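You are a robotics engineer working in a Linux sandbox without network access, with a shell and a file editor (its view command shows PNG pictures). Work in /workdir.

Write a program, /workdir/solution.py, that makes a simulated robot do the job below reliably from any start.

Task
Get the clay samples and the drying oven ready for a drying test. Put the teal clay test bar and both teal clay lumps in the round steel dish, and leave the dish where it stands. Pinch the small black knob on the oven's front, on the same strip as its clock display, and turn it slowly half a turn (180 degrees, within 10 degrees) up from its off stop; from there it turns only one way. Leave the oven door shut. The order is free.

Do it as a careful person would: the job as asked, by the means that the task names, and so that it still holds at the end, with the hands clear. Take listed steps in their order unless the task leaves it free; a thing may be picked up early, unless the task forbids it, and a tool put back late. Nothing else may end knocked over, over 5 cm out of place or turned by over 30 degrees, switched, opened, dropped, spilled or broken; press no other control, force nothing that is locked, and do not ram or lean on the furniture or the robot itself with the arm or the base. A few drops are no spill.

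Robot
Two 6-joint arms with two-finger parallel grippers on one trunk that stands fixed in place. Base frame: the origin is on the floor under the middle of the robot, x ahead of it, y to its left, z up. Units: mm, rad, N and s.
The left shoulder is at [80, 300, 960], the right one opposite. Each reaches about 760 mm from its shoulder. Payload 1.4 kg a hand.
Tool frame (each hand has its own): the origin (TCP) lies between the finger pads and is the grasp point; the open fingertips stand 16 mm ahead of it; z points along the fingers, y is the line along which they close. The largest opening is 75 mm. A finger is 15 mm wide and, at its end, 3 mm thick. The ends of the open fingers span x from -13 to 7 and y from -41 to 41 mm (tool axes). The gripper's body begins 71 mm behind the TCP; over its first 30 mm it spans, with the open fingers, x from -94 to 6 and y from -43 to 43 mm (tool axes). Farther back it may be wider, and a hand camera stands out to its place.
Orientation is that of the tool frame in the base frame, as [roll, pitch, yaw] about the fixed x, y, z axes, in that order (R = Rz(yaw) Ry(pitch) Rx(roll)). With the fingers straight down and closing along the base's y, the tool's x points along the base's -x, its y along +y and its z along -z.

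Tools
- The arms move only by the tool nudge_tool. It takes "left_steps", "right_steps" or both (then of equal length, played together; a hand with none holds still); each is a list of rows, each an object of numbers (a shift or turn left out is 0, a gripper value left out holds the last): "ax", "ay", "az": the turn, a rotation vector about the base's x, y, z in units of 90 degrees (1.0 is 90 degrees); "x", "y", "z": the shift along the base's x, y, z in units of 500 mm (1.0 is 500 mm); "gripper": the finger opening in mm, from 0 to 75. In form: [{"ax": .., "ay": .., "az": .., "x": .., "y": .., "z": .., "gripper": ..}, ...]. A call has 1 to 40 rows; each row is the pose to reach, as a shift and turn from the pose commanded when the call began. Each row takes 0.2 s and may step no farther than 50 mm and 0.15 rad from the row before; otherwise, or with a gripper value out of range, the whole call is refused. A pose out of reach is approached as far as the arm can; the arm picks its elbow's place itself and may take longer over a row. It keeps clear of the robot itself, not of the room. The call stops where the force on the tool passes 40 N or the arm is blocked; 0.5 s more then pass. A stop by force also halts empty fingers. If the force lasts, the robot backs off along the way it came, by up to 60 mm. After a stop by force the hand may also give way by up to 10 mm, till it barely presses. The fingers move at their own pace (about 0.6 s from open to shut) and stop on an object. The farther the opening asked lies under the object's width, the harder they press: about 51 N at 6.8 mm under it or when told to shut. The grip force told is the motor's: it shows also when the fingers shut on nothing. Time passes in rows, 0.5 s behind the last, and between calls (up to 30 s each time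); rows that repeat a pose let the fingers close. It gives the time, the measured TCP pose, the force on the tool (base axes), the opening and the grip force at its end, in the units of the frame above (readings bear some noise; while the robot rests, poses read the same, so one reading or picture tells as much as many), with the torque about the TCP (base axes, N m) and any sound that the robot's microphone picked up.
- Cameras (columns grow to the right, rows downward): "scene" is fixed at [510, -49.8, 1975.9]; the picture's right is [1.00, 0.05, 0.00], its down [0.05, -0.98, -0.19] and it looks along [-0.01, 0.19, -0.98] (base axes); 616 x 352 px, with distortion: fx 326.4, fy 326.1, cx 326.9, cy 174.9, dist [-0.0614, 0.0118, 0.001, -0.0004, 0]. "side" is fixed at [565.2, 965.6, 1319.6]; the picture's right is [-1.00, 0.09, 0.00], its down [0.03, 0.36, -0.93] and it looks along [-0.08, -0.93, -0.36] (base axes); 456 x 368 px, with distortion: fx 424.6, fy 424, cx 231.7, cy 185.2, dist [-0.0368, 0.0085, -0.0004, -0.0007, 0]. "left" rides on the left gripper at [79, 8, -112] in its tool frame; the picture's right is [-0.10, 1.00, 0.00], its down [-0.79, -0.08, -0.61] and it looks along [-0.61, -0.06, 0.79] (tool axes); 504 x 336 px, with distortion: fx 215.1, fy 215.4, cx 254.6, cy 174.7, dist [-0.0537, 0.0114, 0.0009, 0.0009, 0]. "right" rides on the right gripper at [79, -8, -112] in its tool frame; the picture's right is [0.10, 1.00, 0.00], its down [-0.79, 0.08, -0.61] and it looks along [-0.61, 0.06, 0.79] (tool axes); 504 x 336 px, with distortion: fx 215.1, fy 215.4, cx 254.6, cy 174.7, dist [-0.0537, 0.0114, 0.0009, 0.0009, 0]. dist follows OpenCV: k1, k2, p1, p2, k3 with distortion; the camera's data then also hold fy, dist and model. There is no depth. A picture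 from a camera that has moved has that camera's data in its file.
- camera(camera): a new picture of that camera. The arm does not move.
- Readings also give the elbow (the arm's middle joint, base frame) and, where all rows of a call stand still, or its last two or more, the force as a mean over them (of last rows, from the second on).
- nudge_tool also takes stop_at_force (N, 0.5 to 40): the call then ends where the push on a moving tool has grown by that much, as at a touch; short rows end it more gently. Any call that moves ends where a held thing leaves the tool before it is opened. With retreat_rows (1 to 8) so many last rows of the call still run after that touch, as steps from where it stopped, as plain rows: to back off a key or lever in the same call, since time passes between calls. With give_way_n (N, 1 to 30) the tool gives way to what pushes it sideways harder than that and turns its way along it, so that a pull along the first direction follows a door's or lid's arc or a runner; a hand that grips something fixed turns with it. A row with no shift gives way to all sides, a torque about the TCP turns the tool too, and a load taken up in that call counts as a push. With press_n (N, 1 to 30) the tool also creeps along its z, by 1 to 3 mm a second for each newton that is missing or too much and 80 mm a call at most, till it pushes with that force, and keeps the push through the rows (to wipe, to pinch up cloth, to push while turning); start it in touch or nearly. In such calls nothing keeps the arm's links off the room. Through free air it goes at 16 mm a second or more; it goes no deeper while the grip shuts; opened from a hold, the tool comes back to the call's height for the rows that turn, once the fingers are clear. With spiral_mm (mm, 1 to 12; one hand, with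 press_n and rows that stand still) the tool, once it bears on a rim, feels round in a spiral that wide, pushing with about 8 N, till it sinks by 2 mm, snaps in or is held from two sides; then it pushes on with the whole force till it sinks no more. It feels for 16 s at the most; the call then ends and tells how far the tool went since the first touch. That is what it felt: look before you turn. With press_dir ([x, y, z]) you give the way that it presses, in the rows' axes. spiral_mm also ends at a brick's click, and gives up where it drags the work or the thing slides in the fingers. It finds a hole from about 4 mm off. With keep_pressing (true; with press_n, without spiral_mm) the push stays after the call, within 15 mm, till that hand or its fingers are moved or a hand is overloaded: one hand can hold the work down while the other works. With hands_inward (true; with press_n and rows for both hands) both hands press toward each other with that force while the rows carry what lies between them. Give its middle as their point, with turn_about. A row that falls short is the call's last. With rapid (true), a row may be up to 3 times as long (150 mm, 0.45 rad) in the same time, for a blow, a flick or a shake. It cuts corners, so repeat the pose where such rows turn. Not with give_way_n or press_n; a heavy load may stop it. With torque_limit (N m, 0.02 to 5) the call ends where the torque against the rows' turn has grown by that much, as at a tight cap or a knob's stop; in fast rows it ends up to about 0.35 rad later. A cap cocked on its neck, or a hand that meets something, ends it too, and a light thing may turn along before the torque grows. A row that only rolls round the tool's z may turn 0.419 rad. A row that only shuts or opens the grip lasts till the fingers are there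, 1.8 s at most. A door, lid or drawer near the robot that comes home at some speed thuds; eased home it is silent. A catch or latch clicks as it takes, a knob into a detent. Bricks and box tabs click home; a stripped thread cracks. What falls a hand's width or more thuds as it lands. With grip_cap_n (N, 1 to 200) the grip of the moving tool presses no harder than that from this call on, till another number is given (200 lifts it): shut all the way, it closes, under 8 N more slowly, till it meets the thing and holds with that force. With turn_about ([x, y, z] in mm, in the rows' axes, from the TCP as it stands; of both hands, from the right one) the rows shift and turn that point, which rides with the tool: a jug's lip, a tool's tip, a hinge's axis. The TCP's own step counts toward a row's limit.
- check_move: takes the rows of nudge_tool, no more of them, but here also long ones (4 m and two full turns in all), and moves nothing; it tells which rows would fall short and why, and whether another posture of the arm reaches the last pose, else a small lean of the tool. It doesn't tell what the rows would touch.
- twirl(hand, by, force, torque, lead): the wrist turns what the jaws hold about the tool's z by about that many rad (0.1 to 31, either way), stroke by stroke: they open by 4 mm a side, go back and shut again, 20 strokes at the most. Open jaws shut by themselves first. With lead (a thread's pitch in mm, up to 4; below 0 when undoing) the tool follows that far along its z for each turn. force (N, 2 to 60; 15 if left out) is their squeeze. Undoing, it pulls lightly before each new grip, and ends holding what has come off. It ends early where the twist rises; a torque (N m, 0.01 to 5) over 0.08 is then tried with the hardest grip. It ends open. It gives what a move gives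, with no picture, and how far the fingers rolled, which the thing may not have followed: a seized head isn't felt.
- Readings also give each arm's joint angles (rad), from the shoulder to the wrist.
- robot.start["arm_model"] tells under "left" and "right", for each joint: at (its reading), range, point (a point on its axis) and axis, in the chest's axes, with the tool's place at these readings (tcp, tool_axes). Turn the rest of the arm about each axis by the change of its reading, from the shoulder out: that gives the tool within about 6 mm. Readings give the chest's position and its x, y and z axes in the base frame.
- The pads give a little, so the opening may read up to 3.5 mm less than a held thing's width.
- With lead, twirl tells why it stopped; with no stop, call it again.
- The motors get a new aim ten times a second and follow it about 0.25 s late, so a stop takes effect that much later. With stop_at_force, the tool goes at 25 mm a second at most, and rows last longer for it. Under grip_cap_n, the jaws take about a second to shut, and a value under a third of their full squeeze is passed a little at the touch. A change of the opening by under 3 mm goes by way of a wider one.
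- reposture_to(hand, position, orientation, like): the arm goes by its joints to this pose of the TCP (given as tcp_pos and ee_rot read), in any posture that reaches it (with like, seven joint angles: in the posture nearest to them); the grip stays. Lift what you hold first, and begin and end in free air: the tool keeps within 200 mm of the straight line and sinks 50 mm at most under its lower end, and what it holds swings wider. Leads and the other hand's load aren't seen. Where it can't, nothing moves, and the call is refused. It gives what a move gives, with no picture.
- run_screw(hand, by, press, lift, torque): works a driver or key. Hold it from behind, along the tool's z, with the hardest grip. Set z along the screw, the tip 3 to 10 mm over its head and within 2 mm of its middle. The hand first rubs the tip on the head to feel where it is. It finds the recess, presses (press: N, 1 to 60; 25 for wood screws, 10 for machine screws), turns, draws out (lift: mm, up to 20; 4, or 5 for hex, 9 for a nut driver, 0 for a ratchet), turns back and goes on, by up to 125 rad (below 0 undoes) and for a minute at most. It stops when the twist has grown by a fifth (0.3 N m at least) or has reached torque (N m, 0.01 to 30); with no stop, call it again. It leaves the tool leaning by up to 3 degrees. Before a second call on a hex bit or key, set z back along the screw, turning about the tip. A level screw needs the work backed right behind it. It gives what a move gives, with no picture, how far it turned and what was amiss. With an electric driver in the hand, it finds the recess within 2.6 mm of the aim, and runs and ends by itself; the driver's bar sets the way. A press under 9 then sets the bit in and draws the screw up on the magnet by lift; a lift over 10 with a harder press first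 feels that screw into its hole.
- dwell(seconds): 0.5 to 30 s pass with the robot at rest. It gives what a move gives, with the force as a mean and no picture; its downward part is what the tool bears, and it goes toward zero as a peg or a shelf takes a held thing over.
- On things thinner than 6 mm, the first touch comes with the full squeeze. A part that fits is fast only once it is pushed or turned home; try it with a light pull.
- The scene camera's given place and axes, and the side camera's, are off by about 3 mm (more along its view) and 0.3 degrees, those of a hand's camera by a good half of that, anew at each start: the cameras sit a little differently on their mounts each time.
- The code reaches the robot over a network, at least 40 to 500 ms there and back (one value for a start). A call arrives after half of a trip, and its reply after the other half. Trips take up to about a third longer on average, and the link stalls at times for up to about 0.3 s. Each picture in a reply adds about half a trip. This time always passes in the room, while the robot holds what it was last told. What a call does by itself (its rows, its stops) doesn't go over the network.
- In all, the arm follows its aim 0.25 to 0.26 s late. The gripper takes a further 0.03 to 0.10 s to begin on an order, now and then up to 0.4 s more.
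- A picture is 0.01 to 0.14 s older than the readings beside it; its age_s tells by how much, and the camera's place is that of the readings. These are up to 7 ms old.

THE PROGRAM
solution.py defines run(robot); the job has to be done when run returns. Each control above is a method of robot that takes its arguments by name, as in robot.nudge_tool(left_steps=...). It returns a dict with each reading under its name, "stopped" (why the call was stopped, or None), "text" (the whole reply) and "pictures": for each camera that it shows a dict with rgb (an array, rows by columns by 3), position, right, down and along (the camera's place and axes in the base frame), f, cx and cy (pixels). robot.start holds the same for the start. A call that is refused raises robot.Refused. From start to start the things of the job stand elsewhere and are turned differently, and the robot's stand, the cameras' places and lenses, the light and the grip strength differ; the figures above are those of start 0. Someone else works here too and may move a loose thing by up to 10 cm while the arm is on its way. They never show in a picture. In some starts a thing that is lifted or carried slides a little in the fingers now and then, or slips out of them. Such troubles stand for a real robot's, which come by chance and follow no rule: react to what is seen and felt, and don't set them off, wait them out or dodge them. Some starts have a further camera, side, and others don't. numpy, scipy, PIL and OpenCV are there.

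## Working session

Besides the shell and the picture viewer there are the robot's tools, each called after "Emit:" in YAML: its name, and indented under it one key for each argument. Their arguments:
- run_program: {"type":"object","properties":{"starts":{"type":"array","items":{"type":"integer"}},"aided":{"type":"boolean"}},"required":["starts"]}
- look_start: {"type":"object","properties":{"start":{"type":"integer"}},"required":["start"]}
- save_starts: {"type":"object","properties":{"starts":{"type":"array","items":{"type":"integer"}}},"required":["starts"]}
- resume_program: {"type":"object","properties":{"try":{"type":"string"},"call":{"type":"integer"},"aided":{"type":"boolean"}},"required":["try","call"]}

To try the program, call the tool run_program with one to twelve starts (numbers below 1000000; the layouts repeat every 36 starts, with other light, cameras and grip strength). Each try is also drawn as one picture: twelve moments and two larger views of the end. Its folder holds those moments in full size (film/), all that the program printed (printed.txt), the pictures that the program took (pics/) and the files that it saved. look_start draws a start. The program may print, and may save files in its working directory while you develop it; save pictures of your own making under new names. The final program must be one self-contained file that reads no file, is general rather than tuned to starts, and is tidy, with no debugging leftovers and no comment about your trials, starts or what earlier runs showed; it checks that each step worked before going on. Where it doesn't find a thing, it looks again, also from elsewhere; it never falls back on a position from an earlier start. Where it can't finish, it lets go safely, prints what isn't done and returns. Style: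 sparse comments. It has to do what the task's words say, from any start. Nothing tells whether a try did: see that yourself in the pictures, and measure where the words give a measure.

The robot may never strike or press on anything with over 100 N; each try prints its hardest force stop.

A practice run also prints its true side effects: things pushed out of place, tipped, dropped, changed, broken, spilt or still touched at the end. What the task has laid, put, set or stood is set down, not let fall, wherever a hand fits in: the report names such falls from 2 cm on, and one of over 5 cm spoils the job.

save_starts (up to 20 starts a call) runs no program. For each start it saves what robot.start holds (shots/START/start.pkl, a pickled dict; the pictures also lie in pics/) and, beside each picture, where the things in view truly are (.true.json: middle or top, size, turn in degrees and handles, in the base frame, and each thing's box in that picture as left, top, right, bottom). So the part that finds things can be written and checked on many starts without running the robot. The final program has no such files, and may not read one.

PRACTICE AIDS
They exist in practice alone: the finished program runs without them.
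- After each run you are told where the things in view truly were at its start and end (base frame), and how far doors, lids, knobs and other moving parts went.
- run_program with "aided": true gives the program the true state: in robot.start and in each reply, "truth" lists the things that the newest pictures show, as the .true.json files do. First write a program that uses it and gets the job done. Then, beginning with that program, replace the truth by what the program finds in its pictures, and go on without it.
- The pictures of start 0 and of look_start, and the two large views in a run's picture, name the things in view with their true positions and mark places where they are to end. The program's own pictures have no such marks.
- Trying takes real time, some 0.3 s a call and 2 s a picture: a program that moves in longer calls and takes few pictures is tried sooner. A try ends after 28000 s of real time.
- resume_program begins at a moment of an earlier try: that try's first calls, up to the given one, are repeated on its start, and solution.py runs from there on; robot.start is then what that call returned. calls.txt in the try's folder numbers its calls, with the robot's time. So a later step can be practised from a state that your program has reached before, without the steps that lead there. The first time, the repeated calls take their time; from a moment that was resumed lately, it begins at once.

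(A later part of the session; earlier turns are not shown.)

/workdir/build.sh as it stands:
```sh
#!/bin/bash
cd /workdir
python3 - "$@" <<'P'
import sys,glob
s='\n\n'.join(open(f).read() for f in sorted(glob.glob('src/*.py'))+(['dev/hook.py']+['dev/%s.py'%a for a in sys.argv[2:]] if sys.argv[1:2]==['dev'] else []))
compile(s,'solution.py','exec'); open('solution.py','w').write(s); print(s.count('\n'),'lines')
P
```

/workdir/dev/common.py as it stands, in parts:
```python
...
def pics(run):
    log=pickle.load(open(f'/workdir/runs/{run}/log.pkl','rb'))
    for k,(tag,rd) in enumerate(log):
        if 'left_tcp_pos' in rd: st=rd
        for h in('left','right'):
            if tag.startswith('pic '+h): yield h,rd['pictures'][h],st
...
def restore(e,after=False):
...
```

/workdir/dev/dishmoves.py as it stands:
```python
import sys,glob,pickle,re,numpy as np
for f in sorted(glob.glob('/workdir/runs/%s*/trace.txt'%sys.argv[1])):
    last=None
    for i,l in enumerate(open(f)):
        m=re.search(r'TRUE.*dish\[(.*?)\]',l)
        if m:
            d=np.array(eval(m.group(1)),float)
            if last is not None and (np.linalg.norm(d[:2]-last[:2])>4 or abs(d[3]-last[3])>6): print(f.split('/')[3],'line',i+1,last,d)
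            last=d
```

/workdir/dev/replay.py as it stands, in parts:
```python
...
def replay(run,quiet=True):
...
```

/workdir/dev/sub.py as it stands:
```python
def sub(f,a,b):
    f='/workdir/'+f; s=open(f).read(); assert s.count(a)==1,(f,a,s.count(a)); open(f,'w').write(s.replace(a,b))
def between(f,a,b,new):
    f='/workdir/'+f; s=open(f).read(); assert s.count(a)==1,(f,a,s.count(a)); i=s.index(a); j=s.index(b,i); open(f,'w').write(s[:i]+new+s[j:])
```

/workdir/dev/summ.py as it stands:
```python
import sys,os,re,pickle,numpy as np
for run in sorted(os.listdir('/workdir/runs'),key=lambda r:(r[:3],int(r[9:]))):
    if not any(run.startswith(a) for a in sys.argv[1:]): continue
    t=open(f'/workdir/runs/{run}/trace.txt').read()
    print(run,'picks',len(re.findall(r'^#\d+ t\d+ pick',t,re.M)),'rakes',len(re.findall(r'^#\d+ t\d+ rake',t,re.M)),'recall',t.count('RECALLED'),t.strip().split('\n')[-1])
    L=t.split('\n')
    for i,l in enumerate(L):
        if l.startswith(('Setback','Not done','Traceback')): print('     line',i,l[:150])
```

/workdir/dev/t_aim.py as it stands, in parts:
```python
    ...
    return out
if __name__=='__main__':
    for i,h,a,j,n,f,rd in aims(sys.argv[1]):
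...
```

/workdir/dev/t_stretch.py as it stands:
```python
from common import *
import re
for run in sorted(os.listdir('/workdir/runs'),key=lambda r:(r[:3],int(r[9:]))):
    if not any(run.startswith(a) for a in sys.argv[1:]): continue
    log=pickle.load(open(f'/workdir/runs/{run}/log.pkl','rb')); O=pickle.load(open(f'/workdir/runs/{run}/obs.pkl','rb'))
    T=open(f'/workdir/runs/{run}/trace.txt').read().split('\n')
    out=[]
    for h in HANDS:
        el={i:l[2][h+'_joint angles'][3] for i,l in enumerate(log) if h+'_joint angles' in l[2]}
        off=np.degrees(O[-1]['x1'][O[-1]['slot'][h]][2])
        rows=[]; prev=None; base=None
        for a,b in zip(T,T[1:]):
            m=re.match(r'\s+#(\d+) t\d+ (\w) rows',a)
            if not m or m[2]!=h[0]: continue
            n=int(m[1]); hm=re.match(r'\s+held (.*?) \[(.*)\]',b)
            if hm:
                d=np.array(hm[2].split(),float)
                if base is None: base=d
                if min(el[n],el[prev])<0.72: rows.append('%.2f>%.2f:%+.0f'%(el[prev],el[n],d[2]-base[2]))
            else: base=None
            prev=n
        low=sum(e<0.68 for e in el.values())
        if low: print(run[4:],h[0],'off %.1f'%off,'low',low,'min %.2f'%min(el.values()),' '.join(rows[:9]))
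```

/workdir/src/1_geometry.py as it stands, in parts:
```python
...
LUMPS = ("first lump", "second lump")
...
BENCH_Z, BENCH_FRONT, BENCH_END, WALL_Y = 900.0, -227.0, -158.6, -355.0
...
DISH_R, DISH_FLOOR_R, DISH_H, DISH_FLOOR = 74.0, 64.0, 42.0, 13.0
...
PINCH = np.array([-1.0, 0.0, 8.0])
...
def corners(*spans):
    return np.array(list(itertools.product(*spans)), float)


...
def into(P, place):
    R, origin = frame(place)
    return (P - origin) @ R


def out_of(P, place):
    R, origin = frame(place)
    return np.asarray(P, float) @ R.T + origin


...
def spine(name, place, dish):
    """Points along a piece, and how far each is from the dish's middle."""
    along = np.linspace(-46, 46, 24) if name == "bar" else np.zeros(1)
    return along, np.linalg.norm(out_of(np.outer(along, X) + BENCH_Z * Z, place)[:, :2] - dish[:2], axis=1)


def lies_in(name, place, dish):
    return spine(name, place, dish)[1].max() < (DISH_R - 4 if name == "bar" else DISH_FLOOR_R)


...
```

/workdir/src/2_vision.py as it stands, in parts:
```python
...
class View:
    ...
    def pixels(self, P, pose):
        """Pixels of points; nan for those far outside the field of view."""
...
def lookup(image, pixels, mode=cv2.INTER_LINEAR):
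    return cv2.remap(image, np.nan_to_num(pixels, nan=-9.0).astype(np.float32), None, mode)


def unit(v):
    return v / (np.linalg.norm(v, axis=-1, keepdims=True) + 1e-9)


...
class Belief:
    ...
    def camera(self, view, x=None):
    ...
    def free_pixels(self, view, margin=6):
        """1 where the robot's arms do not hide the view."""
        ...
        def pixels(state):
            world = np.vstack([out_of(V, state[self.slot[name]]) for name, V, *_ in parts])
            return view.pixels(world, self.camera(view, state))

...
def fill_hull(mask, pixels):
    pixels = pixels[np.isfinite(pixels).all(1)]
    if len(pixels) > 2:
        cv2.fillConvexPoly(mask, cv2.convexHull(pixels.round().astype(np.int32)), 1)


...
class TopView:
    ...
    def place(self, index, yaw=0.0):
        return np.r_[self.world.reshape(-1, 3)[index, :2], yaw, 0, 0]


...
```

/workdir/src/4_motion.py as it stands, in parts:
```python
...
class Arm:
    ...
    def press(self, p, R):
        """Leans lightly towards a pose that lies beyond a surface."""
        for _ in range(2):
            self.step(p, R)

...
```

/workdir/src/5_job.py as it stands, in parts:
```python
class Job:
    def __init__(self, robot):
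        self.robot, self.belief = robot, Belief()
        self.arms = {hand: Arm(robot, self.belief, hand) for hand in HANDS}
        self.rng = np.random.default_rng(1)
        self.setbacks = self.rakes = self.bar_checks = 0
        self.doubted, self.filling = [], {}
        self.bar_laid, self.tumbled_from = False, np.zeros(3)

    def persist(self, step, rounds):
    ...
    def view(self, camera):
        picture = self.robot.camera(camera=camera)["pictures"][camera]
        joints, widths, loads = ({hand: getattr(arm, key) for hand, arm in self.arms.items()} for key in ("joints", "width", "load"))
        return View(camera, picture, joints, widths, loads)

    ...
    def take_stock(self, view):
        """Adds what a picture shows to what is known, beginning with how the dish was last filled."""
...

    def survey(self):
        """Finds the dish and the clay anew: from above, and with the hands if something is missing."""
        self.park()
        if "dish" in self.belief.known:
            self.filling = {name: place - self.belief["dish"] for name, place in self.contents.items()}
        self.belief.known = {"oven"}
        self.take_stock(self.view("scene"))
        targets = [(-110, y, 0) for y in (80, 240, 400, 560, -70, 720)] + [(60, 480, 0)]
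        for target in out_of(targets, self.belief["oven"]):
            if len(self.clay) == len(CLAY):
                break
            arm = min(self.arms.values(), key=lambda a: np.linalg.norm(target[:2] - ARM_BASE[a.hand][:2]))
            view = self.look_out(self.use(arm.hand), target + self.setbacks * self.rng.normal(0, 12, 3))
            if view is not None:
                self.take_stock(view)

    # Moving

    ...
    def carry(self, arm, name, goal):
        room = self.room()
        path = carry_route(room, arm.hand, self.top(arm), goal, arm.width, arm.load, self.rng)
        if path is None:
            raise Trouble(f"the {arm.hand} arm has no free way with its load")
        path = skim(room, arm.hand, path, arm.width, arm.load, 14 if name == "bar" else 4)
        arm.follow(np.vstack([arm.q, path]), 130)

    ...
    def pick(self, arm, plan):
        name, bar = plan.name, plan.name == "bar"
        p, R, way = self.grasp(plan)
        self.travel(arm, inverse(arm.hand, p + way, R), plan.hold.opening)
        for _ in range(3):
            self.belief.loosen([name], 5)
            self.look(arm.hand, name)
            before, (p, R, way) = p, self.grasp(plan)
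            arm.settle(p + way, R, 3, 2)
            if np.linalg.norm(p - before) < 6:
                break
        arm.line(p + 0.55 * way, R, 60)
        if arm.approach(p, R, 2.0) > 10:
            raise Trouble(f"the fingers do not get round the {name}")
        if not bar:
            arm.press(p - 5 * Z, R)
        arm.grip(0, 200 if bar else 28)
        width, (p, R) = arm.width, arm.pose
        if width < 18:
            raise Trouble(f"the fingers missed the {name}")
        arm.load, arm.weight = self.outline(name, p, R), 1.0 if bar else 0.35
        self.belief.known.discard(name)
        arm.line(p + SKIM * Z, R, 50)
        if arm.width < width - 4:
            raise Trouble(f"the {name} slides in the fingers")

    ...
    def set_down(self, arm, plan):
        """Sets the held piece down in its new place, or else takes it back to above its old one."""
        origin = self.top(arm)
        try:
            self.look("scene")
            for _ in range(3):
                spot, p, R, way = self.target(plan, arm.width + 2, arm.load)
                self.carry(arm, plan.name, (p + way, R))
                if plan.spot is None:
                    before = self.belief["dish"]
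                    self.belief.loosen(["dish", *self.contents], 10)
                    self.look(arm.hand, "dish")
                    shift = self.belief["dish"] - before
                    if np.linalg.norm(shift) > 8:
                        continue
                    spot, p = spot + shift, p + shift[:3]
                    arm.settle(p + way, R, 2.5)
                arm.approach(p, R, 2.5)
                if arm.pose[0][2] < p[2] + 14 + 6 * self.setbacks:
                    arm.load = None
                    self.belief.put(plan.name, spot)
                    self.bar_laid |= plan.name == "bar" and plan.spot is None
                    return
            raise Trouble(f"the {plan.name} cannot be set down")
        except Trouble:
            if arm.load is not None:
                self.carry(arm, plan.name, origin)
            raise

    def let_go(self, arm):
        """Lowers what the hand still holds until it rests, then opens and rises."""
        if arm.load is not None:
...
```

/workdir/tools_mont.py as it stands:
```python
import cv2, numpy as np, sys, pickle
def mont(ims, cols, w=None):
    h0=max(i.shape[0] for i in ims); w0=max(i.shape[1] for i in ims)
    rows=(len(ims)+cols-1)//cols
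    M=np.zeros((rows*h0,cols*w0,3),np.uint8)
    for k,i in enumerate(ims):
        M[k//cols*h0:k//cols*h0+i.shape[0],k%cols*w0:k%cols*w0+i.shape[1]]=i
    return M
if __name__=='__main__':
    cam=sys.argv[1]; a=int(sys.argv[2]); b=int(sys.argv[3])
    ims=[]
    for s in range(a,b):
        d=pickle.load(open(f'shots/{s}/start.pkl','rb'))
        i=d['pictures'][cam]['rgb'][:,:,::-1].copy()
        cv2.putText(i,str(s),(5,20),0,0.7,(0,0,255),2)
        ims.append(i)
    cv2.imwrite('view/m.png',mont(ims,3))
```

```bash
cd /workdir/dev && cat > t_perch.py <<'E'
from common import *
def find_perched(belief, view):
    pose, free = belief.camera(view), belief.free_pixels(view)
    known = np.zeros_like(free)
    for name in belief.known & set(CLAY):
        fill_hull(known, view.pixels(out_of(SHAPES[name], belief[name]), pose))
    free = free * (1 - cv2.dilate(known, np.ones((7, 7), np.uint8)))
    spots = out_of(corners(np.arange(-48, 49, 3), np.arange(-12, 13, 3), [BENCH_Z + 25 + LUMP_H / 2]), belief["bar"])
    ray = unit(spots.mean(0) - pose[0]); side = unit(np.cross(ray, Z)); up = np.cross(side, ray)
    a = np.linspace(0, 2 * np.pi, 24, endpoint=False)[:, None]
    best=-9,None
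    smooth = cv2.GaussianBlur(view.shade, (0, 0), 1.0)
    for w in (15,19,23):
        out = w * np.cos(a) * side + np.hypot(20 * ray[2], 13 * up[2]) * np.sin(a) * up
        inner, outer = (view.pixels(spots[:, None] + f * out, pose) for f in (0.75, 1.25))
        score = (np.tanh((lookup(smooth, outer) - lookup(smooth, inner)) / 0.4) * lookup(free, inner)).mean(1)
        k = np.argmax(score)
        if score[k]>best[0]: best=score[k],spots[k]
    return best
if __name__=='__main__':
  ims=[]
  for run in sorted(os.listdir('/workdir/runs')):
    if not any(run.startswith(a) for a in sys.argv[1:]): continue
    done=set(); res=[]
    for e in replay(run)[::-1]:
        if e['name']=='scene' or e['n'] in done or not {'bar','dish'}<=e['known'] or not e['res'] or any(l is not None for l in e['loads'].values()): continue
        done.add(e['n']); b,v=restore(e,True)
        if not lies_in('bar',b['bar'],b['dish']): continue
        s,p=find_perched(b,v)
        if s>0: res.append('%d%s:%.2f'%(e['n'],v.name[0],s)+(str(p[:2].round()) if s>.2 else ''))
    print(run,' '.join(res[::-1][:45]))
E
python3 t_perch.py 022 019 2>&1 | cut -c1-600
```

```text
019_start0 73l:0.11 102r:0.28[608.  43.] 104r:0.11 106r:0.66[667.  25.] 108r:0.62[655.   5.] 117r:0.02 119r:0.40[672.  21.] 129r:0.01 131r:0.52[670.  23.] 140r:0.01
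019_start10 39l:0.06 41l:0.15 43l:0.00 108r:0.32[623. -49.] 111r:0.26[621. -42.] 120r:0.00 122r:0.39[621. -46.] 131r:0.00 134r:0.32[623. -44.] 146r:0.00
019_start11 71r:0.23[ 591. -132.] 131r:0.18 134r:0.28[ 609. -156.] 143r:0.00 145r:0.19 158r:0.14
019_start12 73l:0.09 96r:0.05 122r:0.07 125r:0.10 136r:0.08 138r:0.07 149r:0.07 151r:0.07 163r:0.07 166r:0.08 179r:0.10
019_start13 36r:0.01 58r:0.13 84l:0.08 86l:0.21[ 621. -127.] 110r:0.03 131r:0.02 158r:0.05 161r:0.11 172r:0.01 174r:0.10 186r:0.05 188r:0.09 198r:0.02 201r:0.11 213r:0.01
019_start17 59l:0.22[ 654. -134.] 61l:0.26[ 652. -139.] 122l:0.07 146l:0.12 166r:0.02 205r:0.37[692. -62.] 207r:0.38[696. -61.] 219r:0.00 222r:0.39[697. -59.] 235r:0.00 237r:0.32[697. -59.] 248r:0.00
019_start20 97r:0.16 100r:0.14 109r:0.25[ 545. -305.] 111r:0.17 121r:0.26[ 542. -304.] 123r:0.15 133r:0.24[ 545. -305.]
019_start5 76l:0.25[610. -71.] 78l:0.31[600. -85.] 80l:0.03 100r:0.05 133r:0.62[668. -78.] 135r:0.46[668. -81.] 147r:0.43[672. -72.] 156r:0.00 158r:0.42[669. -75.]
019_start6 43l:0.21[602. -83.] 45l:0.25[ 566. -110.] 47l:0.06 81l:0.02 131l:0.07 163r:0.05 166r:0.07 176r:0.00 188r:0.04 190r:0.03 201r:0.04
019_start7 63l:0.18 166r:0.14 169r:0.12 179r:0.09 182r:0.16 193r:0.09 195r:0.12 204r:0.11
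019_start8 65l:0.05 174r:0.12 176r:0.15 188r:0.18 190r:0.12 201r:0.16 203r:0.12 214r:0.17 217r:0.12 228r:0.20[ 553. -201.]
019_start9 87l:0.06 89l:0.06 91l:0.12 145r:0.00 178r:0.16 180r:0.14 191r:0.03 193r:0.29[ 607. -166.] 206r:0.03 208r:0.17 219r:0.04
022_start21 70l:0.12 72l:0.18 74l:0.01 95r:0.06 126r:0.19 128r:0.12 138r:0.04 140r:0.25[ 607. -174.] 150r:0.04 152r:0.18 161r:0.04
022_start22 47l:0.21[ 651. -151.] 49l:0.23[ 642. -153.] 51l:0.00 74r:0.02 106l:0.01 140l:0.01 163r:0.05 194r:0.55[ 703. -104.] 196r:0.53[ 704. -100.] 206r:0.01 208r:0.39[ 693. -123.] 219r:0.03 221r:0.42[707. -99.] 233r:0.03
022_start23 65l:0.16 112r:0.28[619. -42.] 114r:0.30[608. -29.] 116r:0.13 143r:0.21[621. -70.] 145r:0.20 157r:0.06 159r:0.35[611. -77.] 172r:0.05 175r:0.24[610. -70.] 187r:0.06
022_start25 38l:0.03 40l:0.24[ 596. -114.] 64r:0.05 95l:0.04 117r:0.20 151r:0.16 153r:0.21[ 560. -139.] 166r:0.13 169r:0.26[ 568. -131.] 181r:0.12 183r:0.26[ 568. -131.] 194r:0.13 196r:0.26[ 568. -134.] 205r:0.12 208r:0.26[ 563. -138.] 219r:0.11
022_start26 73l:0.00 100r:0.01 128r:0.08 130r:0.07 142r:0.21[ 646. -297.] 144r:0.15 158r:0.16 160r:0.09 172r:0.16 174r:0.11 188r:0.19 190r:0.14 202r:0.20[ 643. -300.]
022_start27 167l:0.09 169l:0.13 171l:0.08 225r:0.30[ 587. -356.] 227r:0.28[ 590. -353.] 237r:0.21[ 560. -350.] 239r:0.27[ 587. -350.] 250r:0.20[ 560. -350.] 252r:0.28[ 591. -353.] 263r:0.21[ 558. -353.] 265r:0.23[ 573. -358.] 275r:0.20[ 561. -353.] 277r:0.23[ 573. -355.] 288r:0.20[ 557. -351.]
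022_start29 45r:0.31[629. -45.] 47r:0.36[626. -26.] 49r:0.04 70l:0.15 90l:0.09 114l:0.13 140r:0.18 162r:0.14 166l:0.18 168l:0.35[616. -40.] 170l:0.01 174r:0.49[622. -23.] 185r:0.36[622. -25.] 189l:0.09 191l:0.04 193l:0.22[615. -35.] 197r:0.42[611. -19.] 208r:0.12 212l:0.11 216l:0.35[657. -69.] 220r:0.09 230r:0.37[630. -28.] 232r:0.43[625. -25.] 242r:0.03 244r:0.35[632. -36.] 254r:0.04 256r:0.28[622. -52.] 265r:0.04 270r:0.18 274l:0.17 276l:0.31[617. -43.] 278l:0.01 282r:0.42[611. -18.] 293r:0.23[635. -46.] 297l:0.09 299l:0.29[616. -41.] 305r:0.26[628. -38.] 311l:0.17 316r:0.37[635. -39.] 320l:
022_start31 107r:0.15 109r:0.20[ 581. -230.] 120r:0.11 122r:0.21[ 582. -230.] 134r:0.10 136r:0.18 146r:0.07 148r:0.20 159r:0.10 161r:0.16 171r:0.07
022_start32 146r:0.12 174r:0.11 176r:0.15 186r:0.03 188r:0.13 198r:0.04 200r:0.11 210r:0.03 212r:0.10 222r:0.04
022_start33 45l:0.12 155r:0.08 157r:0.09 169r:0.09 171r:0.07 182r:0.07 184r:0.07 196r:0.06
022_start34 45l:0.18 78l:0.10 81l:0.12 110r:0.42[546. -53.] 112r:0.08 114r:0.18 116r:0.31[601. -87.] 125r:0.01 127r:0.17 139r:0.02 142r:0.23[590. -81.] 152r:0.01
022_start35 42l:0.13 66r:0.02 125r:0.22[ 556. -218.] 127r:0.25[ 556. -218.] 137r:0.11 139r:0.26[ 556. -218.] 150r:0.14 152r:0.24[ 556. -218.] 164r:0.15 166r:0.26[ 556. -218.] 176r:0.15 178r:0.24[ 556. -218.] 189r:0.15
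```

```bash
cd /workdir && python3 - <<'E'
import sys; sys.path.insert(0,'dev')
from sub import *
sub('src/1_geometry.py','''    return spine(name, place, dish)[1].max() < (DISH_R - 4 if name == "bar" else DISH_FLOOR_R)
''','''    far = spine(name, place, dish)[1].max()
    return far < DISH_R - 4 if name == "bar" else far < DISH_FLOOR_R and place[3] < 2 * DISH_FLOOR
''')
f='src/5_job.py'
sub(f,'''        self.bar_laid, self.tumbled_from = False, np.zeros(3)
''','''        self.bar_laid, self.tumbled_from, self.slips = False, np.zeros(3), []
''')
sub(f,'''    def survey(self):
''','''    def suspect_perched(self):
        """A lump that slipped over the bar in the dish and is seen nowhere else will lie on top of it."""
        bar = self.belief["bar"]
        slips = [into(p, bar) for p in self.slips[::-1] if "bar" in self.contents]
        slips = [x for x, y, _ in slips if abs(x) < 65 and abs(y) < 30]
        for name, x in zip([name for name in LUMPS if name not in self.clay], slips):
            spot = out_of((np.clip(x, -40, 40), 0, BENCH_Z), bar)
            self.belief.put(name, np.r_[spot[:2], 0, bar[3] + 27, 0], 9)

    def survey(self):
''')
sub(f,'''            if view is not None:
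                self.take_stock(view)
''','''            if view is not None:
                self.take_stock(view)
        self.suspect_perched()
''')
sub(f,'''        if not bar:
            arm.press(p - 5 * Z, R)
''','''        if not bar and self.belief[name][3] < 2 * DISH_FLOOR:
            arm.press(p - 5 * Z, R)
''')
sub(f,'''            if arm.load is not None:
                self.carry(arm, plan.name, origin)
            raise
''','''            if arm.load is not None:
                self.carry(arm, plan.name, origin)
            elif plan.name in LUMPS:
                self.slips.append(arm.pose[0] + arm.pose[1] @ PINCH)
            raise
''')
E
cat > dev/extra.py <<'E'
_init = Job.__init__
def init(j, robot):
    _init(j, robot)
    a = j.arms['right']; j.slips.append(a.pose[0] + a.pose[1] @ PINCH); print('slip', j.slips)
Job.__init__ = init
Job.turn_knob = lambda j: None
E
./build.sh dev extra; sed -n 150,162p runs/022_start29/calls.txt | cut -c1-150
```

```text
1688 lines
150 237.9 s nudge_tool
151 239.1 s nudge_tool
152 241.8 s nudge_tool
153 243.1 s nudge_tool
154 243.2 s camera
155 246.7 s nudge_tool
156 248.4 s nudge_tool
157 249.3 s nudge_tool
158 252.9 s nudge_tool
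159 253.9 s reposture_to
160 254.1 s camera
161 257.7 s nudge_tool
162 257.9 s camera
```

Emit:
resume_program:
  try: "022_start29"
  call: 157
  aided: true

```text
start 29: the program ran to its end; ended at 376 s after 69 calls; force stops 0; side effects: none; picture: runs/030_start29/film.png
truly, at the start (base frame, mm): clay test bar middle [608.0, 91.0, 912.0], turned 1.0 degrees; steel parts dish middle [641.0, -53.0, 921.0], turned 167.0 degrees; clay lump middle [534.0, 150.0, 909.0], turned 42.0 degrees; clay lump middle [524.0, 341.0, 910.0], turned -24.0 degrees; drying oven heat dial middle [704.0, -190.0, 972.0], turned to 0.0 degrees (shut 0.0, open 270.0); bench scale tare button middle [776.0, 470.0, 964.0], slid to -0.0 (shut 0.0, open 2.0)
truly, at the end (base frame, mm): clay test bar middle [649.0, -34.0, 926.0], turned -19.0 degrees; steel parts dish middle [641.0, -52.0, 921.0], turned 167.0 degrees; clay lump middle [607.0, -67.0, 923.0], turned 19.0 degrees; clay lump middle [635.0, -92.0, 924.0], turned 116.0 degrees; drying oven heat dial middle [704.0, -190.0, 972.0], turned to 0.0 degrees (shut 0.0, open 270.0); bench scale tare button middle [776.0, 470.0, 964.0], slid to -0.0 (shut 0.0, open 2.0)
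truly, parts that move: drying oven heat dial turns from 0 (shut) to 270 (open) degrees: 0 at the start, 0 to 0 on the way, 0 at the end; bench scale tare button slides from 0 (shut) to 2 (open) mm: -0 at the start, -0 to -0 on the way, -0 at the end; drying oven door turns from 0 (shut) to 110 (open) degrees: 0 at the start, 0 to 0 on the way, 0 at the end
```

```bash
cd /workdir && grep -v -E "^      #|held|observe|look_out|find_" runs/030_start29/trace.txt | cut -c1-260 | head -60
```

```text
slip [array([610.8, -26.6, 980.6])]
#3 t251 survey()
#6 t258 calibrate(right)
#14 t273 calibrate(left)
   #34 survey() -> None {bar:[633.7 -47.1 151.2  13.    0. ] dish:[640.6 -52.2   0.    0.    0. ] firs:[606.8 -65.6  -0.2  13.    0. ] oven:[ 714.4 -190.6   -0.1    0.     0. ] seco:[607.4 -32.7   0.   40.    0. ]} in [bar first lump]
      TRUE bar[636.0, -46.0, 926.0, -30.0, 0] dish[641.0, -52.0, 921.0, 167.0, 0] lump0[604.0, -66.0, 927.0, 17.0, 45] lump1[617.0, -31.0, 949.0, 43.0, 26]
#36 t311 pick(right T(-4.0 bar right t55 l19 s37 o56 h331 None))
   #46 approach([661.5 -60.1 939.2] arr 2.00) -> 2.98 err [-1.6 -0.8 -2. ] sag [-0.1  0.  -0.2 -0.   0.1 -0. ]
   #48 pick(right T(-4.0 bar right t55 l19 s37 o56 h331 None)) -> None {dish:[636.2 -48.9   0.    0.    0. ] firs:[606.3 -66.9  -0.2  13.    0. ] oven:[ 714.9 -190.9   -0.1    0.     0. ] seco:[604.9 -30.1   0.   40.    0. ]} in [first lump]
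      TRUE bar[636.0, -45.0, 938.0, -29.0, 16] dish[641.0, -52.0, 921.0, 167.0, 0] lump0[605.0, -69.0, 928.0, 12.0, 48] lump1[613.0, -38.0, 960.0, 48.0, 33]
#48 t333 set_down(right T(-4.0 bar right t55 l19 s37 o56 h331 None))
   #63 approach([674.7 -46.4 943.6] arr 2.50) -> 9.95 err [ 2.9 -0.6  9.4] sag [-0.1 -0.  -0.2 -0.4  0.1 -0. ]
   #63 set_down(right T(-4.0 bar right t55 l19 s37 o56 h331 None)) -> None {bar:[646.2 -37.5 -15.   13.    0. ] dish:[635.8 -49.2   0.    0.    0. ] firs:[604.5 -66.   -0.2  13.    0. ] oven:[ 715.2 -190.6   -0.1    0.     0. ] seco:[604.3 -31.    0.   40.    
      TRUE bar[651.0, -33.0, 936.0, -17.0, 19] dish[641.0, -52.0, 921.0, 167.0, 0] lump0[607.0, -67.0, 923.0, 19.0, 22] lump1[635.0, -92.0, 924.0, 116.0, 160]
#63 t362 let_go(right)
#65 t367 survey()
   #68 survey() -> None {bar:[651.7 -34.3 -19.2  13.    0. ] dish:[640.8 -51.1   0.    0.    0. ] firs:[608.7 -67.7  -0.2  13.    0. ] oven:[ 715.4 -190.9   -0.1    0.     0. ] seco:[ 641.8 -102.9   -0.1   13.     0. ]} in [bar first lump second lump]
      TRUE bar[649.0, -34.0, 926.0, -19.0, 0] dish[641.0, -52.0, 921.0, 167.0, 0] lump0[607.0, -67.0, 923.0, 19.0, 22] lump1[635.0, -92.0, 924.0, 116.0, 160]
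#68 t375 survey()
   #69 survey() -> None {bar:[651.8 -34.6 -19.3  13.    0. ] dish:[641.3 -51.5   0.    0.    0. ] firs:[609.1 -67.8  -0.2  13.    0. ] oven:[ 715.5 -191.2   -0.1    0.     0. ] seco:[ 641.4 -103.3   -0.1   13.     0. ]} in [bar first lump second lump]
      TRUE bar[649.0, -34.0, 926.0, -19.0, 0] dish[641.0, -52.0, 921.0, 167.0, 0] lump0[607.0, -67.0, 923.0, 19.0, 22] lump1[635.0, -92.0, 924.0, 116.0, 160]
END calls 69 clock 375 cpu 14
```

```bash
cd /workdir && sed -i "s/print('slip', j.slips)/j.bar_laid = True/" dev/extra.py && ./build.sh dev extra
```

```text
1688 lines
```

Emit:
resume_program:
  try: "022_start29"
  call: 157
  aided: true

```text
start 29: the program ran to its end; ended at 356 s after 66 calls; force stops 0; side effects: none; picture: runs/031_start29/film.png
truly, at the start (base frame, mm): clay test bar middle [608.0, 91.0, 912.0], turned 1.0 degrees; steel parts dish middle [641.0, -53.0, 921.0], turned 167.0 degrees; clay lump middle [534.0, 150.0, 909.0], turned 42.0 degrees; clay lump middle [524.0, 341.0, 910.0], turned -24.0 degrees; drying oven heat dial middle [704.0, -190.0, 972.0], turned to 0.0 degrees (shut 0.0, open 270.0); bench scale tare button middle [776.0, 470.0, 964.0], slid to -0.0 (shut 0.0, open 2.0)
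truly, at the end (base frame, mm): clay test bar middle [628.0, -56.0, 926.0], turned -36.0 degrees; steel parts dish middle [639.0, -51.0, 921.0], turned 164.0 degrees; clay lump middle [601.0, -71.0, 932.0], turned -16.0 degrees; clay lump middle [656.0, -24.0, 924.0], turned -1.0 degrees; drying oven heat dial middle [704.0, -190.0, 972.0], turned to 0.0 degrees (shut 0.0, open 270.0); bench scale tare button middle [776.0, 470.0, 964.0], slid to -0.0 (shut 0.0, open 2.0)
truly, parts that move: drying oven heat dial turns from 0 (shut) to 270 (open) degrees: 0 at the start, 0 to 0 on the way, 0 at the end; bench scale tare button slides from 0 (shut) to 2 (open) mm: -0 at the start, -0 to -0 on the way, -0 at the end; drying oven door turns from 0 (shut) to 110 (open) degrees: 0 at the start, 0 to 0 on the way, 0 at the end
```

```bash
cd /workdir && grep -v -E "^      #|look_out|find_" runs/031_start29/trace.txt | awk '/survey\(\) ->/{f=1} f' | cut -c1-260 | head -60
```

```text
   #34 survey() -> None {bar:[632.8 -48.3 151.6  13.    0. ] dish:[640.5 -50.9   0.    0.    0. ] firs:[606.1 -66.6  -0.2  13.    0. ] oven:[ 713.6 -191.6   -0.1    0.     0. ] seco:[606.7 -34.1   0.   40.    0. ]} in [bar first lump]
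      TRUE bar[636.0, -46.0, 926.0, -30.0, 0] dish[641.0, -52.0, 921.0, 167.0, 0] lump0[604.0, -66.0, 927.0, 17.0, 45] lump1[617.0, -31.0, 949.0, 43.0, 26]
#34 t304 pick(left T(2.8 second lump left t55 l0 s-2 o70 h-30 None))
   #36 observe(view:left) -> {dish:0.79 firs:0.90 oven:0.76 seco:0.97} off [-0.2  0.9 -1.1  2.2  0.8 -0.2] tcp [-2.6  2.1 -8.3]
   #44 approach([600.5 -28.8 956.9] arr 2.00) -> 3.74 err [-0.7 -1.5 -3.2] sag [-0.  -0.1  0.  -0.1  0.1 -0.2]
         held lump [20.   3.6 -5.6] tilt 27 z 962.0
   #46 pick(left T(2.8 second lump left t55 l0 s-2 o70 h-30 None)) -> None {bar:[633.2 -48.6 152.   13.    0. ] dish:[638.5 -54.6   0.    0.    0. ] firs:[606.6 -66.8  -0.2  13.    0. ] oven:[ 714.4 -191.6    0.     0.     0. ]} in [bar first lump]
      TRUE bar[636.0, -46.0, 926.0, -30.0, 0] dish[641.0, -52.0, 921.0, 167.0, 0] lump0[604.0, -67.0, 927.0, 17.0, 45] lump1[618.0, -36.0, 962.0, 15.0, 27]
#46 t324 set_down(left T(2.8 second lump left t55 l0 s-2 o70 h-30 None))
   #47 observe(view:scene) -> {oven:1.00} 
         held lump [20.5 -0.2 -5.3] tilt 27 z 968.0
   #49 observe(view:left) -> {bar:0.73 dish:0.76 firs:1.00 oven:0.77} off [-0.2  1.  -1.2  2.4  1.1 -0.3] tcp [-3.   2.5 -9.2]
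         held lump [21.2  3.1 -2.7] tilt 26 z 970.0
         held lump [20.8  1.3 -5.1] tilt 26 z 971.0
         held lump [20.9  0.7 -4.4] tilt 27 z 965.0
         held lump [20.9  0.5 -5.4] tilt 26 z 972.0
         held lump [20.4  1.2 -3.5] tilt 26 z 964.0
         held lump [21.3 -0.7 -3.2] tilt 27 z 952.0
         held lump [20.3  2.7 -4.9] tilt 27 z 944.0
         held lump [20.8  0.3 -6.2] tilt 27 z 934.0
         held lump [20.8  0.3 -4.3] tilt 27 z 934.0
         held lump [20.  1. -5.] tilt 26 z 934.0
         held lump [20.4 -0.3 -3.8] tilt 26 z 934.0
   #60 approach([637.8  -5.9 929.9] arr 2.50) -> 9.14 err [ 4.  -1.4  7.9] sag [-0.   0.  -0.2 -0.2 -0.1 -0.1]
   #60 set_down(left T(2.8 second lump left t55 l0 s-2 o70 h-30 None)) -> None {bar:[632.4 -51.2 152.   13.    0. ] dish:[636.3 -56.4   0.    0.    0. ] firs:[605.6 -69.2  -0.2  13.    0. ] oven:[ 715.5 -192.5    0.1    0.     0. ] seco:[644.3 -12.4 -45.   13.
      TRUE bar[636.0, -47.0, 926.0, -30.0, 0] dish[641.0, -52.0, 921.0, 167.0, 0] lump0[604.0, -67.0, 927.0, 16.0, 46] lump1[656.0, -22.0, 934.0, -1.0, 26]
#60 t342 let_go(left)
#62 t347 survey()
   #65 observe(view:scene) -> {bar:1.00 dish:0.81 firs:0.88 oven:1.00 seco:0.86} 
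   #65 observe(view:scene) -> {bar:1.00 dish:0.81 firs:0.88 oven:1.00 seco:0.93} 
   #65 survey() -> None {bar:[628.7 -57.1 145.   13.    0. ] dish:[641.3 -52.6   0.    0.    0. ] firs:[608.1 -68.8  -0.2  13.    0. ] oven:[ 715.8 -191.5    0.1    0.     0. ] seco:[656.3 -21.1 -45.   13.    0. ]} in [bar first lump second lump]
      TRUE bar[628.0, -56.0, 926.0, -36.0, 0] dish[639.0, -51.0, 921.0, 164.0, 0] lump0[601.0, -71.0, 932.0, -16.0, 59] lump1[656.0, -24.0, 924.0, -1.0, 26]
#65 t354 survey()
   #66 observe(view:scene) -> {bar:1.00 dish:0.82 firs:0.88 oven:1.00 seco:1.00} 
   #66 observe(view:scene) -> {bar:1.00 dish:0.82 firs:0.88 oven:1.00 seco:1.00} 
   #66 survey() -> None {bar:[628.4 -56.8 144.6  13.    0. ] dish:[641.3 -52.6   0.    0.    0. ] firs:[606.8 -68.9  -0.2  13.    0. ] oven:[ 715.7 -191.4    0.1    0.     0. ] seco:[657.1 -22.  -45.   13.    0. ]} in [bar first lump second lump]
      TRUE bar[628.0, -56.0, 926.0, -36.0, 0] dish[639.0, -51.0, 921.0, 164.0, 0] lump0[601.0, -71.0, 932.0, -16.0, 59] lump1[656.0, -24.0, 924.0, -1.0, 26]
END calls 66 clock 354 cpu 13
```

```bash
cd /workdir && ./build.sh dev
```

```text
1680 lines
```

Emit:
run_program:
  starts: [27,17,11]
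  aided: true

```text
start 27: the program ran to its end; ended at 384 s after 235 calls; force stops 0; side effects: none; picture: runs/032_start27/film.png
truly, at the start (base frame, mm): clay test bar middle [634.0, -34.0, 912.0], turned -108.0 degrees; steel parts dish middle [601.0, -274.0, 921.0], turned -119.0 degrees; clay lump middle [557.0, 45.0, 909.0], turned 166.0 degrees; clay lump middle [579.0, 203.0, 910.0], turned 65.0 degrees; drying oven heat dial middle [704.0, -340.0, 972.0], turned to 0.0 degrees (shut 0.0, open 270.0); bench scale tare button middle [776.0, 320.0, 964.0], slid to -0.0 (shut 0.0, open 2.0)
truly, at the end (base frame, mm): clay test bar middle [602.0, -290.0, 926.0], turned -179.0 degrees; steel parts dish middle [601.0, -272.0, 921.0], turned -118.0 degrees; clay lump middle [611.0, -229.0, 923.0], turned -170.0 degrees; clay lump middle [575.0, -248.0, 924.0], turned -5.0 degrees; drying oven heat dial middle [704.0, -340.0, 972.0], turned to 180.7 degrees (shut 0.0, open 270.0); drying oven door middle [721.0, -183.0, 1255.0], turned to 0.0 degrees (shut 0.0, open 110.0); bench scale tare button middle [776.0, 320.0, 964.0], slid to -0.0 (shut 0.0, open 2.0)
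truly, parts that move: drying oven heat dial turns from 0 (shut) to 270 (open) degrees: 0 at the start, 0 to 180.7 on the way, 180.7 at the end; bench scale tare button slides from 0 (shut) to 2 (open) mm: -0 at the start, -0 to -0 on the way, -0 at the end; drying oven door turns from 0 (shut) to 110 (open) degrees: 0 at the start, 0 to 0 on the way, 0 at the end

start 17: the program ran to its end; ended at 405 s after 208 calls; force stops 0; side effects: none; picture: runs/032_start17/film.png
truly, at the start (base frame, mm): clay test bar middle [566.0, 156.0, 912.0], turned -102.0 degrees; steel parts dish middle [648.0, -78.0, 921.0], turned 69.0 degrees; clay lump middle [699.0, 209.0, 909.0], turned -30.0 degrees; clay lump middle [662.0, 319.0, 910.0], turned -110.0 degrees; drying oven heat dial middle [754.0, -240.0, 972.0], turned to 0.0 degrees (shut 0.0, open 270.0)
truly, at the end (base frame, mm): clay test bar middle [659.0, -86.0, 926.0], turned -123.0 degrees; steel parts dish middle [645.0, -76.0, 921.0], turned 69.0 degrees; clay lump middle [610.0, -73.0, 923.0], turned 19.0 degrees; clay lump middle [643.0, -43.0, 924.0], turned -155.0 degrees; drying oven heat dial middle [754.0, -240.0, 972.0], turned to 179.7 degrees (shut 0.0, open 270.0)
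truly, parts that move: drying oven heat dial turns from 0 (shut) to 270 (open) degrees: 0 at the start, 0 to 179.7 on the way, 179.7 at the end; drying oven door turns from 0 (shut) to 110 (open) degrees: 0 at the start, 0 to 0 on the way, 0 at the end; bench scale tare button slides from 0 (shut) to 2 (open) mm: -0 at the start, -0 to -0 on the way, -0 at the end

start 11: the program ran to its end; ended at 279 s after 171 calls; force stops 0; side effects: clay lump was let fall 3 cm into its place; picture: runs/032_start11/film.png
truly, at the start (base frame, mm): clay test bar middle [563.0, 131.0, 912.0], turned -55.0 degrees; steel parts dish middle [561.0, -162.0, 921.0], turned -72.0 degrees; clay lump middle [542.0, 237.0, 909.0], turned 95.0 degrees; clay lump middle [673.0, 333.0, 910.0], turned 78.0 degrees; drying oven heat dial middle [704.0, -290.0, 972.0], turned to 0.0 degrees (shut 0.0, open 270.0); bench scale tare button middle [776.0, 370.0, 964.0], slid to -0.0 (shut 0.0, open 2.0)
truly, at the end (base frame, mm): clay test bar middle [560.0, -183.0, 926.0], turned 0.0 degrees; steel parts dish middle [560.0, -162.0, 921.0], turned -73.0 degrees; clay lump middle [555.0, -140.0, 923.0], turned 69.0 degrees; clay lump middle [516.0, -148.0, 924.0], turned -32.0 degrees; drying oven heat dial middle [704.0, -290.0, 972.0], turned to 180.6 degrees (shut 0.0, open 270.0); bench scale tare button middle [776.0, 370.0, 964.0], slid to -0.0 (shut 0.0, open 2.0); drying oven door middle [721.0, -133.0, 1255.0], turned to 0.0 degrees (shut 0.0, open 110.0)
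truly, parts that move: drying oven heat dial turns from 0 (shut) to 270 (open) degrees: 0 at the start, 0 to 180.9 on the way, 180.6 at the end; bench scale tare button slides from 0 (shut) to 2 (open) mm: -0 at the start, -0 to -0 on the way, -0 at the end; drying oven door turns from 0 (shut) to 110 (open) degrees: 0 at the start, 0 to 0 on the way, 0 at the end
```

```bash
cd /workdir && python3 dev/summ.py 032; python3 dev/dishmoves.py 032; cd dev; python3 t_stretch.py 032
```

```text
032_start11 picks 4 rakes 0 recall 0 END calls 171 clock 279 cpu 25
     line 224 Setback: the left hand has lost its load.
032_start17 picks 5 rakes 0 recall 0 END calls 208 clock 404 cpu 24
     line 166 Setback: the left hand has lost its load.
     line 209 Setback: the left arm has no free way with its load.
032_start27 picks 6 rakes 0 recall 0 END calls 235 clock 384 cpu 32
     line 28 Setback: the bar is not seen where it was.
     line 60 Setback: the fingers do not get round the bar.
start11 l off -1.3 low 22 min 0.49 0.94>0.56:-1 0.56>0.51:+0 0.51>0.52:+0 0.52>0.50:+0 0.50>0.50:+1 0.50>0.54:+0 0.54>0.49:+0 0.49>0.52:+3 0.52>0.53:+2
start17 l off 3.1 low 51 min 0.50 0.85>0.50:-5 0.50>0.52:+1 0.52>0.53:+2 0.53>0.50:+2 0.50>0.52:+2 0.52>0.53:+2 0.53>0.58:+0 0.58>0.59:+2 0.59>0.62:+3
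start17 r off 0.2 low 6 min 0.52 0.61>0.52:+0 0.52>0.87:+2
start27 l off -1.2 low 5 min 0.60 1.18>0.65:+1 0.65>0.67:-0 0.67>0.66:+0
start27 r off 4.1 low 51 min 0.46 0.56>0.51:+0 0.51>0.79:+2 1.01>0.52:-2 0.52>0.92:+3 0.53>0.56:+0 0.56>1.06:+6
```

```bash
cd /workdir && sed -n '20,62p' runs/032_start27/trace.txt | cut -c1-190; echo; sed -n '195,210p' runs/032_start17/trace.txt | cut -c1-190; echo;  sed -n '214,235p' runs/032_start11/trace.txt | cut -c1-190
```

```text
#12 t20 pick(right T(11.3 bar right t38 l-19 s0 o56 h71 None))
      #13 t27 r rows 32 tcp [609.6 -65.8 960. ] F [ 0.1 -1.   0.9] w 55.9 0.0  
   #14 observe(view:right) -> {bar:0.68 firs:0.81 oven:0.57} off [ 0.5 -3.4  4.  -3.4  0.9 -1.2] tcp [ 0.   7.8 16.7]
      #15 t29 r rows 3 tcp [618.8 -59.8 955.6] F [-8.4 -3.4 -2.1] w 55.9 0.0  
      #16 t30 r rows 2 tcp [621.6 -58.1 958.2] F [-0.3 -0.2 -1.3] w 55.9 0.1  
   #17 observe(view:right) -> {} off [ 0.5 -3.4  4.  -3.4  0.9 -1.2] tcp [-0.1  7.6 17.6]
#17 t30 let_go(right)
      #18 t32 r rows 4 tcp [622.4 -58.  958.7] F [-0.9  0.2 -0.2] w 66.0 0.1  
      #19 t33 r rows 2 tcp [619.4 -61.7 966. ] F [ 0.5  0.3 -1.6] w 66.0 0.1  
Setback: the bar is not seen where it was.
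#19 t33 survey()
      #20 t41 r rows 40 tcp [ 401.6 -305.8 1064.4] F [2.9 0.3 0.2] w 66.0 0.1  
   #22 find_dish( view:scene) -> [0.80 [ 603.1 -274.3    0.     0.     0. ]] 
   #22 observe(view:scene) -> {dish:0.99 oven:0.89} 
   #22 find_clay( view:scene) -> {bar:[635.5 -34.4   1.2   0.    0. ] firs:[557.6  45.7  -0.    0.    0. ] seco:[577.9 203.7  -0.    0.    0. ]} 
   #22 observe(view:scene) -> {bar:1.00 dish:0.99 firs:1.00 oven:0.89 seco:1.00} 
   #22 survey() -> None {bar:[635.2 -33.3  70.1   0.    0. ] dish:[ 602.  -273.4    0.     0.     0. ] firs:[557.7  46.3  -0.1   0.    0. ] oven:[ 716.1 -340.    -0.1    0.     0. ] seco:[57
      TRUE bar[634.0, -34.0, 912.0, -108.0, 0] dish[601.0, -274.0, 921.0, -119.0, 0] lump0[557.0, 45.0, 909.0, 166.0, 22] lump1[579.0, 203.0, 910.0, 65.0, 26]
#22 t42 pick(right T(11.1 bar right t38 l-19 s0 o56 h70 None))
      #23 t53 r rows 35 tcp [608.9 -64.5 969.1] F [-1.1 -0.1 -0.4] w 55.9 0.1  
   #24 observe(view:right) -> {bar:0.87 firs:1.00 oven:0.91} off [ 0.4 -2.9  4.1 -3.3  0.7 -1.3] tcp [-0.6  5.9 10.5]
      #25 t55 r rows 5 tcp [617.4 -63.  967.2] F [9.  4.7 3.4] w 55.9 0.1  
      #26 t56 r rows 2 tcp [614.9 -63.8 972.1] F [-8.1 -2.8 -2.9] w 55.9 0.1  
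   #27 observe(view:right) -> {bar:0.95 firs:1.00 oven:0.88} off [ 0.6 -2.8  4.2 -3.2  0.9 -1.3] tcp [-2.2  8.   9.3]
      #28 t57 r rows 2 tcp [619.7 -63.6 971.8] F [6.6 3.4 0.9] w 55.9 0.1  
      #29 t58 r rows 2 tcp [617.8 -65.4 967.1] F [ 2.1  1.4 -1.1] w 55.9 0.0  
      #30 t61 r rows 12 tcp [624.8 -55.4 942.6] F [7.  2.5 1.5] w 55.9 0.1  
      #31 t62 r rows 2 tcp [626.6 -52.9 931.6] F [-10.   -4.5  -1.4] w 55.9 0.0  
      #32 t64 r rows 3 tcp [630.9 -48.7 921.9] F [-13.6  -5.4  -3. ] w 55.9 0.0  
      #33 t65 r rows 3 tcp [631.  -48.  937.2] F [8.7 3.3 1.3] w 55.9 0.0  
      #34 t66 r rows 3 tcp [630.8 -49.5 926. ] F [4.1 2.4 0.4] w 55.9 0.2  
      #35 t67 r rows 3 tcp [632.  -45.6 917.8] F [-3.3 -1.2  2.6] w 55.9 0.4  
      #36 t68 r rows 2 tcp [635.  -42.8 917.8] F [-3.5 -2.7  1.9] w 55.9 0.0  
      #37 t69 r rows 2 tcp [634.7 -42.9 918.1] F [2.  0.2 4. ] w 55.9 0.0  
      #38 t70 r rows 2 tcp [633.3 -43.1 911.7] F [-2.2 -1.1  2. ] w 55.9 0.2  
      #39 t71 r rows 2 tcp [635.7 -42.1 908.7] F [-1.5 -1.9  0.6] w 55.9 0.0  
      #40 t72 r rows 2 tcp [640.1 -38.2 923.5] F [4.4 0.8 2.5] w 55.9 0.1  
   #40 approach([637.9 -33.4 928.1] arr 2.00) -> 13.36 err [ 3.   2.8 11.3] sag [-0.  -0.2  0.2 -0.1  0.1 -0. ]
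#40 t72 let_go(right)
      #41 t74 r rows 4 tcp [639.1 -39.9 920.3] F [-6.7 -3.2 -1.4] w 65.8 0.1  
      #42 t76 r rows 12 tcp [620.  -60.9 967. ] F [ 2.   1.  -0.6] w 66.0 0.0  
Setback: the fingers do not get round the bar.
#42 t76 survey()

#112 t211 set_down(left T(-0.7 first lump left t51 l0 s-2 o70 h-60 None))
   #113 observe(view:scene) -> {bar:0.82 dish:0.75 oven:0.99} 
      #114 t220 l rows 40 tcp [592.7 -57.8 953.1] F [-2.6  3.  -1.7] w 46.4 25.5  
         held lump [ 4.6 -3.2 -8.4] tilt 21 z 952.0
   #115 observe(view:left) -> {dish:0.87 oven:0.69} off [-0.3 -1.5  2.6 -3.  -0.8  0.9] tcp [ 0.3 -6.3  6.2]
      #116 t226 l rows 21 tcp [590.5 -14.9 963.6] F [ 3.1 -2.8  0.3] w 46.4 25.6  
         held lump [ 6.2 -4.  -7.5] tilt 19 z 963.0
      #117 t231 l rows 20 tcp [626.3  29.2 915.5] F [-1.  -0.4  0.1] w 46.4 25.6  
         held lump [ 4.9 -8.  -7.8] tilt 21 z 915.0
#117 t231 let_go(left)
      #118 t233 l rows 3 tcp [627.4  28.4 909.4] F [ 0.6 -0.3  1.8] w 46.4 25.4  
         held lump [ 5.4 -6.5 -7.1] tilt 21 z 909.0
   #118 approach([629.4  25.3 917. ] arr 3) -> 2.07 err [ 0.6 -1.4 -1. ] sag [ 0.  -0.   0.6 -0.3 -0.1  0. ]
      #119 t234 l rows 4 tcp [626.9  28.2 909.2] F [ 1.5 -0.6  1.4] w 56.4 0.4  
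      #120 t237 l rows 10 tcp [607.6  58.2 956.4] F [-8.4  1.3 -3.1] w 56.4 0.1  
Setback: the left arm has no free way with its load.

      #118 t188 l rows 16 tcp [ 516.2 -155.9  980.5] F [ 3.6 -2.8  1.7] w 40.6 23.4  
         held lump [ 3.8  2.7 -8.7] tilt 27 z 965.0
   #119 observe(view:left) -> {bar:1.00 dish:0.79 oven:0.82} off [ 0.2  1.1 -1.5  2.3  0.1 -4.1] tcp [-2.7  1.8 -8.2]
      #120 t190 l rows 3 tcp [ 515.4 -154.8  984.5] F [ 0.1  0.7 -2.7] w 40.6 23.3  
         held lump [ 3.9  2.3 -7.1] tilt 27 z 969.0
      #121 t191 l rows 3 tcp [ 516.4 -155.9  974.8] F [ 2.9 -4.   2. ] w 40.6 24.0  
         held lump [ 4.2  1.5 -6.5] tilt 27 z 960.0
      #122 t192 l rows 4 tcp [ 516.  -156.2  969.2] F [-7.2  8.9 -2.9] w 20.5 0.0 stopped in row 4 (left hand): the held thing left the tool; the commanded pose is now the measured one 
#122 t192 let_go(left)
      #123 t194 l rows 4 tcp [ 516.6 -155.6  968.8] F [ 2.2 -3.2  1.3] w 30.4 0.0  
      #124 t196 l rows 10 tcp [ 517.1 -155.7  979.5] F [-4.5  5.7 -2.3] w 30.4 0.1  
Setback: the left hand has lost its load.
#124 t196 survey()
      #125 t205 l rows 39 tcp [ 394.9  302.  1062.9] F [ 2.1 -1.   2.7] w 30.4 0.1  
   #127 find_dish( view:scene) -> [0.67 [ 561.5 -162.9    0.     0.     0. ]] 
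   #127 observe(view:scene) -> {bar:0.91 dish:0.71 firs:1.00 oven:0.93} 
   #127 find_clay( view:scene) -> {seco:[ 515.5 -154.7   -0.    13.     0. ]} 
   #127 observe(view:scene) -> {bar:0.94 dish:0.74 firs:1.00 oven:0.93 seco:0.67} 
   #127 survey() -> None {bar:[ 561.  -183.9   -1.3   13.     0. ] dish:[ 560.9 -164.8    0.     0.     0. ] firs:[ 556.9 -141.1  -30.    13.     0. ] oven:[ 716.1 -292.8   -0.2    0.     0.
      TRUE bar[560.0, -183.0, 926.0, 0.0, 0] dish[560.0, -162.0, 921.0, -73.0, 0] lump0[555.0, -140.0, 923.0, 69.0, 22] lump1[516.0, -148.0, 924.0, -32.0, 28]
#127 t205 turn_knob()
   #127 plan_strokes([ 716.1 -292.8   -0.     0.     0. ] {bar:[ 561.  -183.9   -0.    13.     0. ] dish:[ 560.9 -164.8    0.     0.     0. ] firs:[ 556.9 -141.1   -0.5   13.     0. ] seco:[
```

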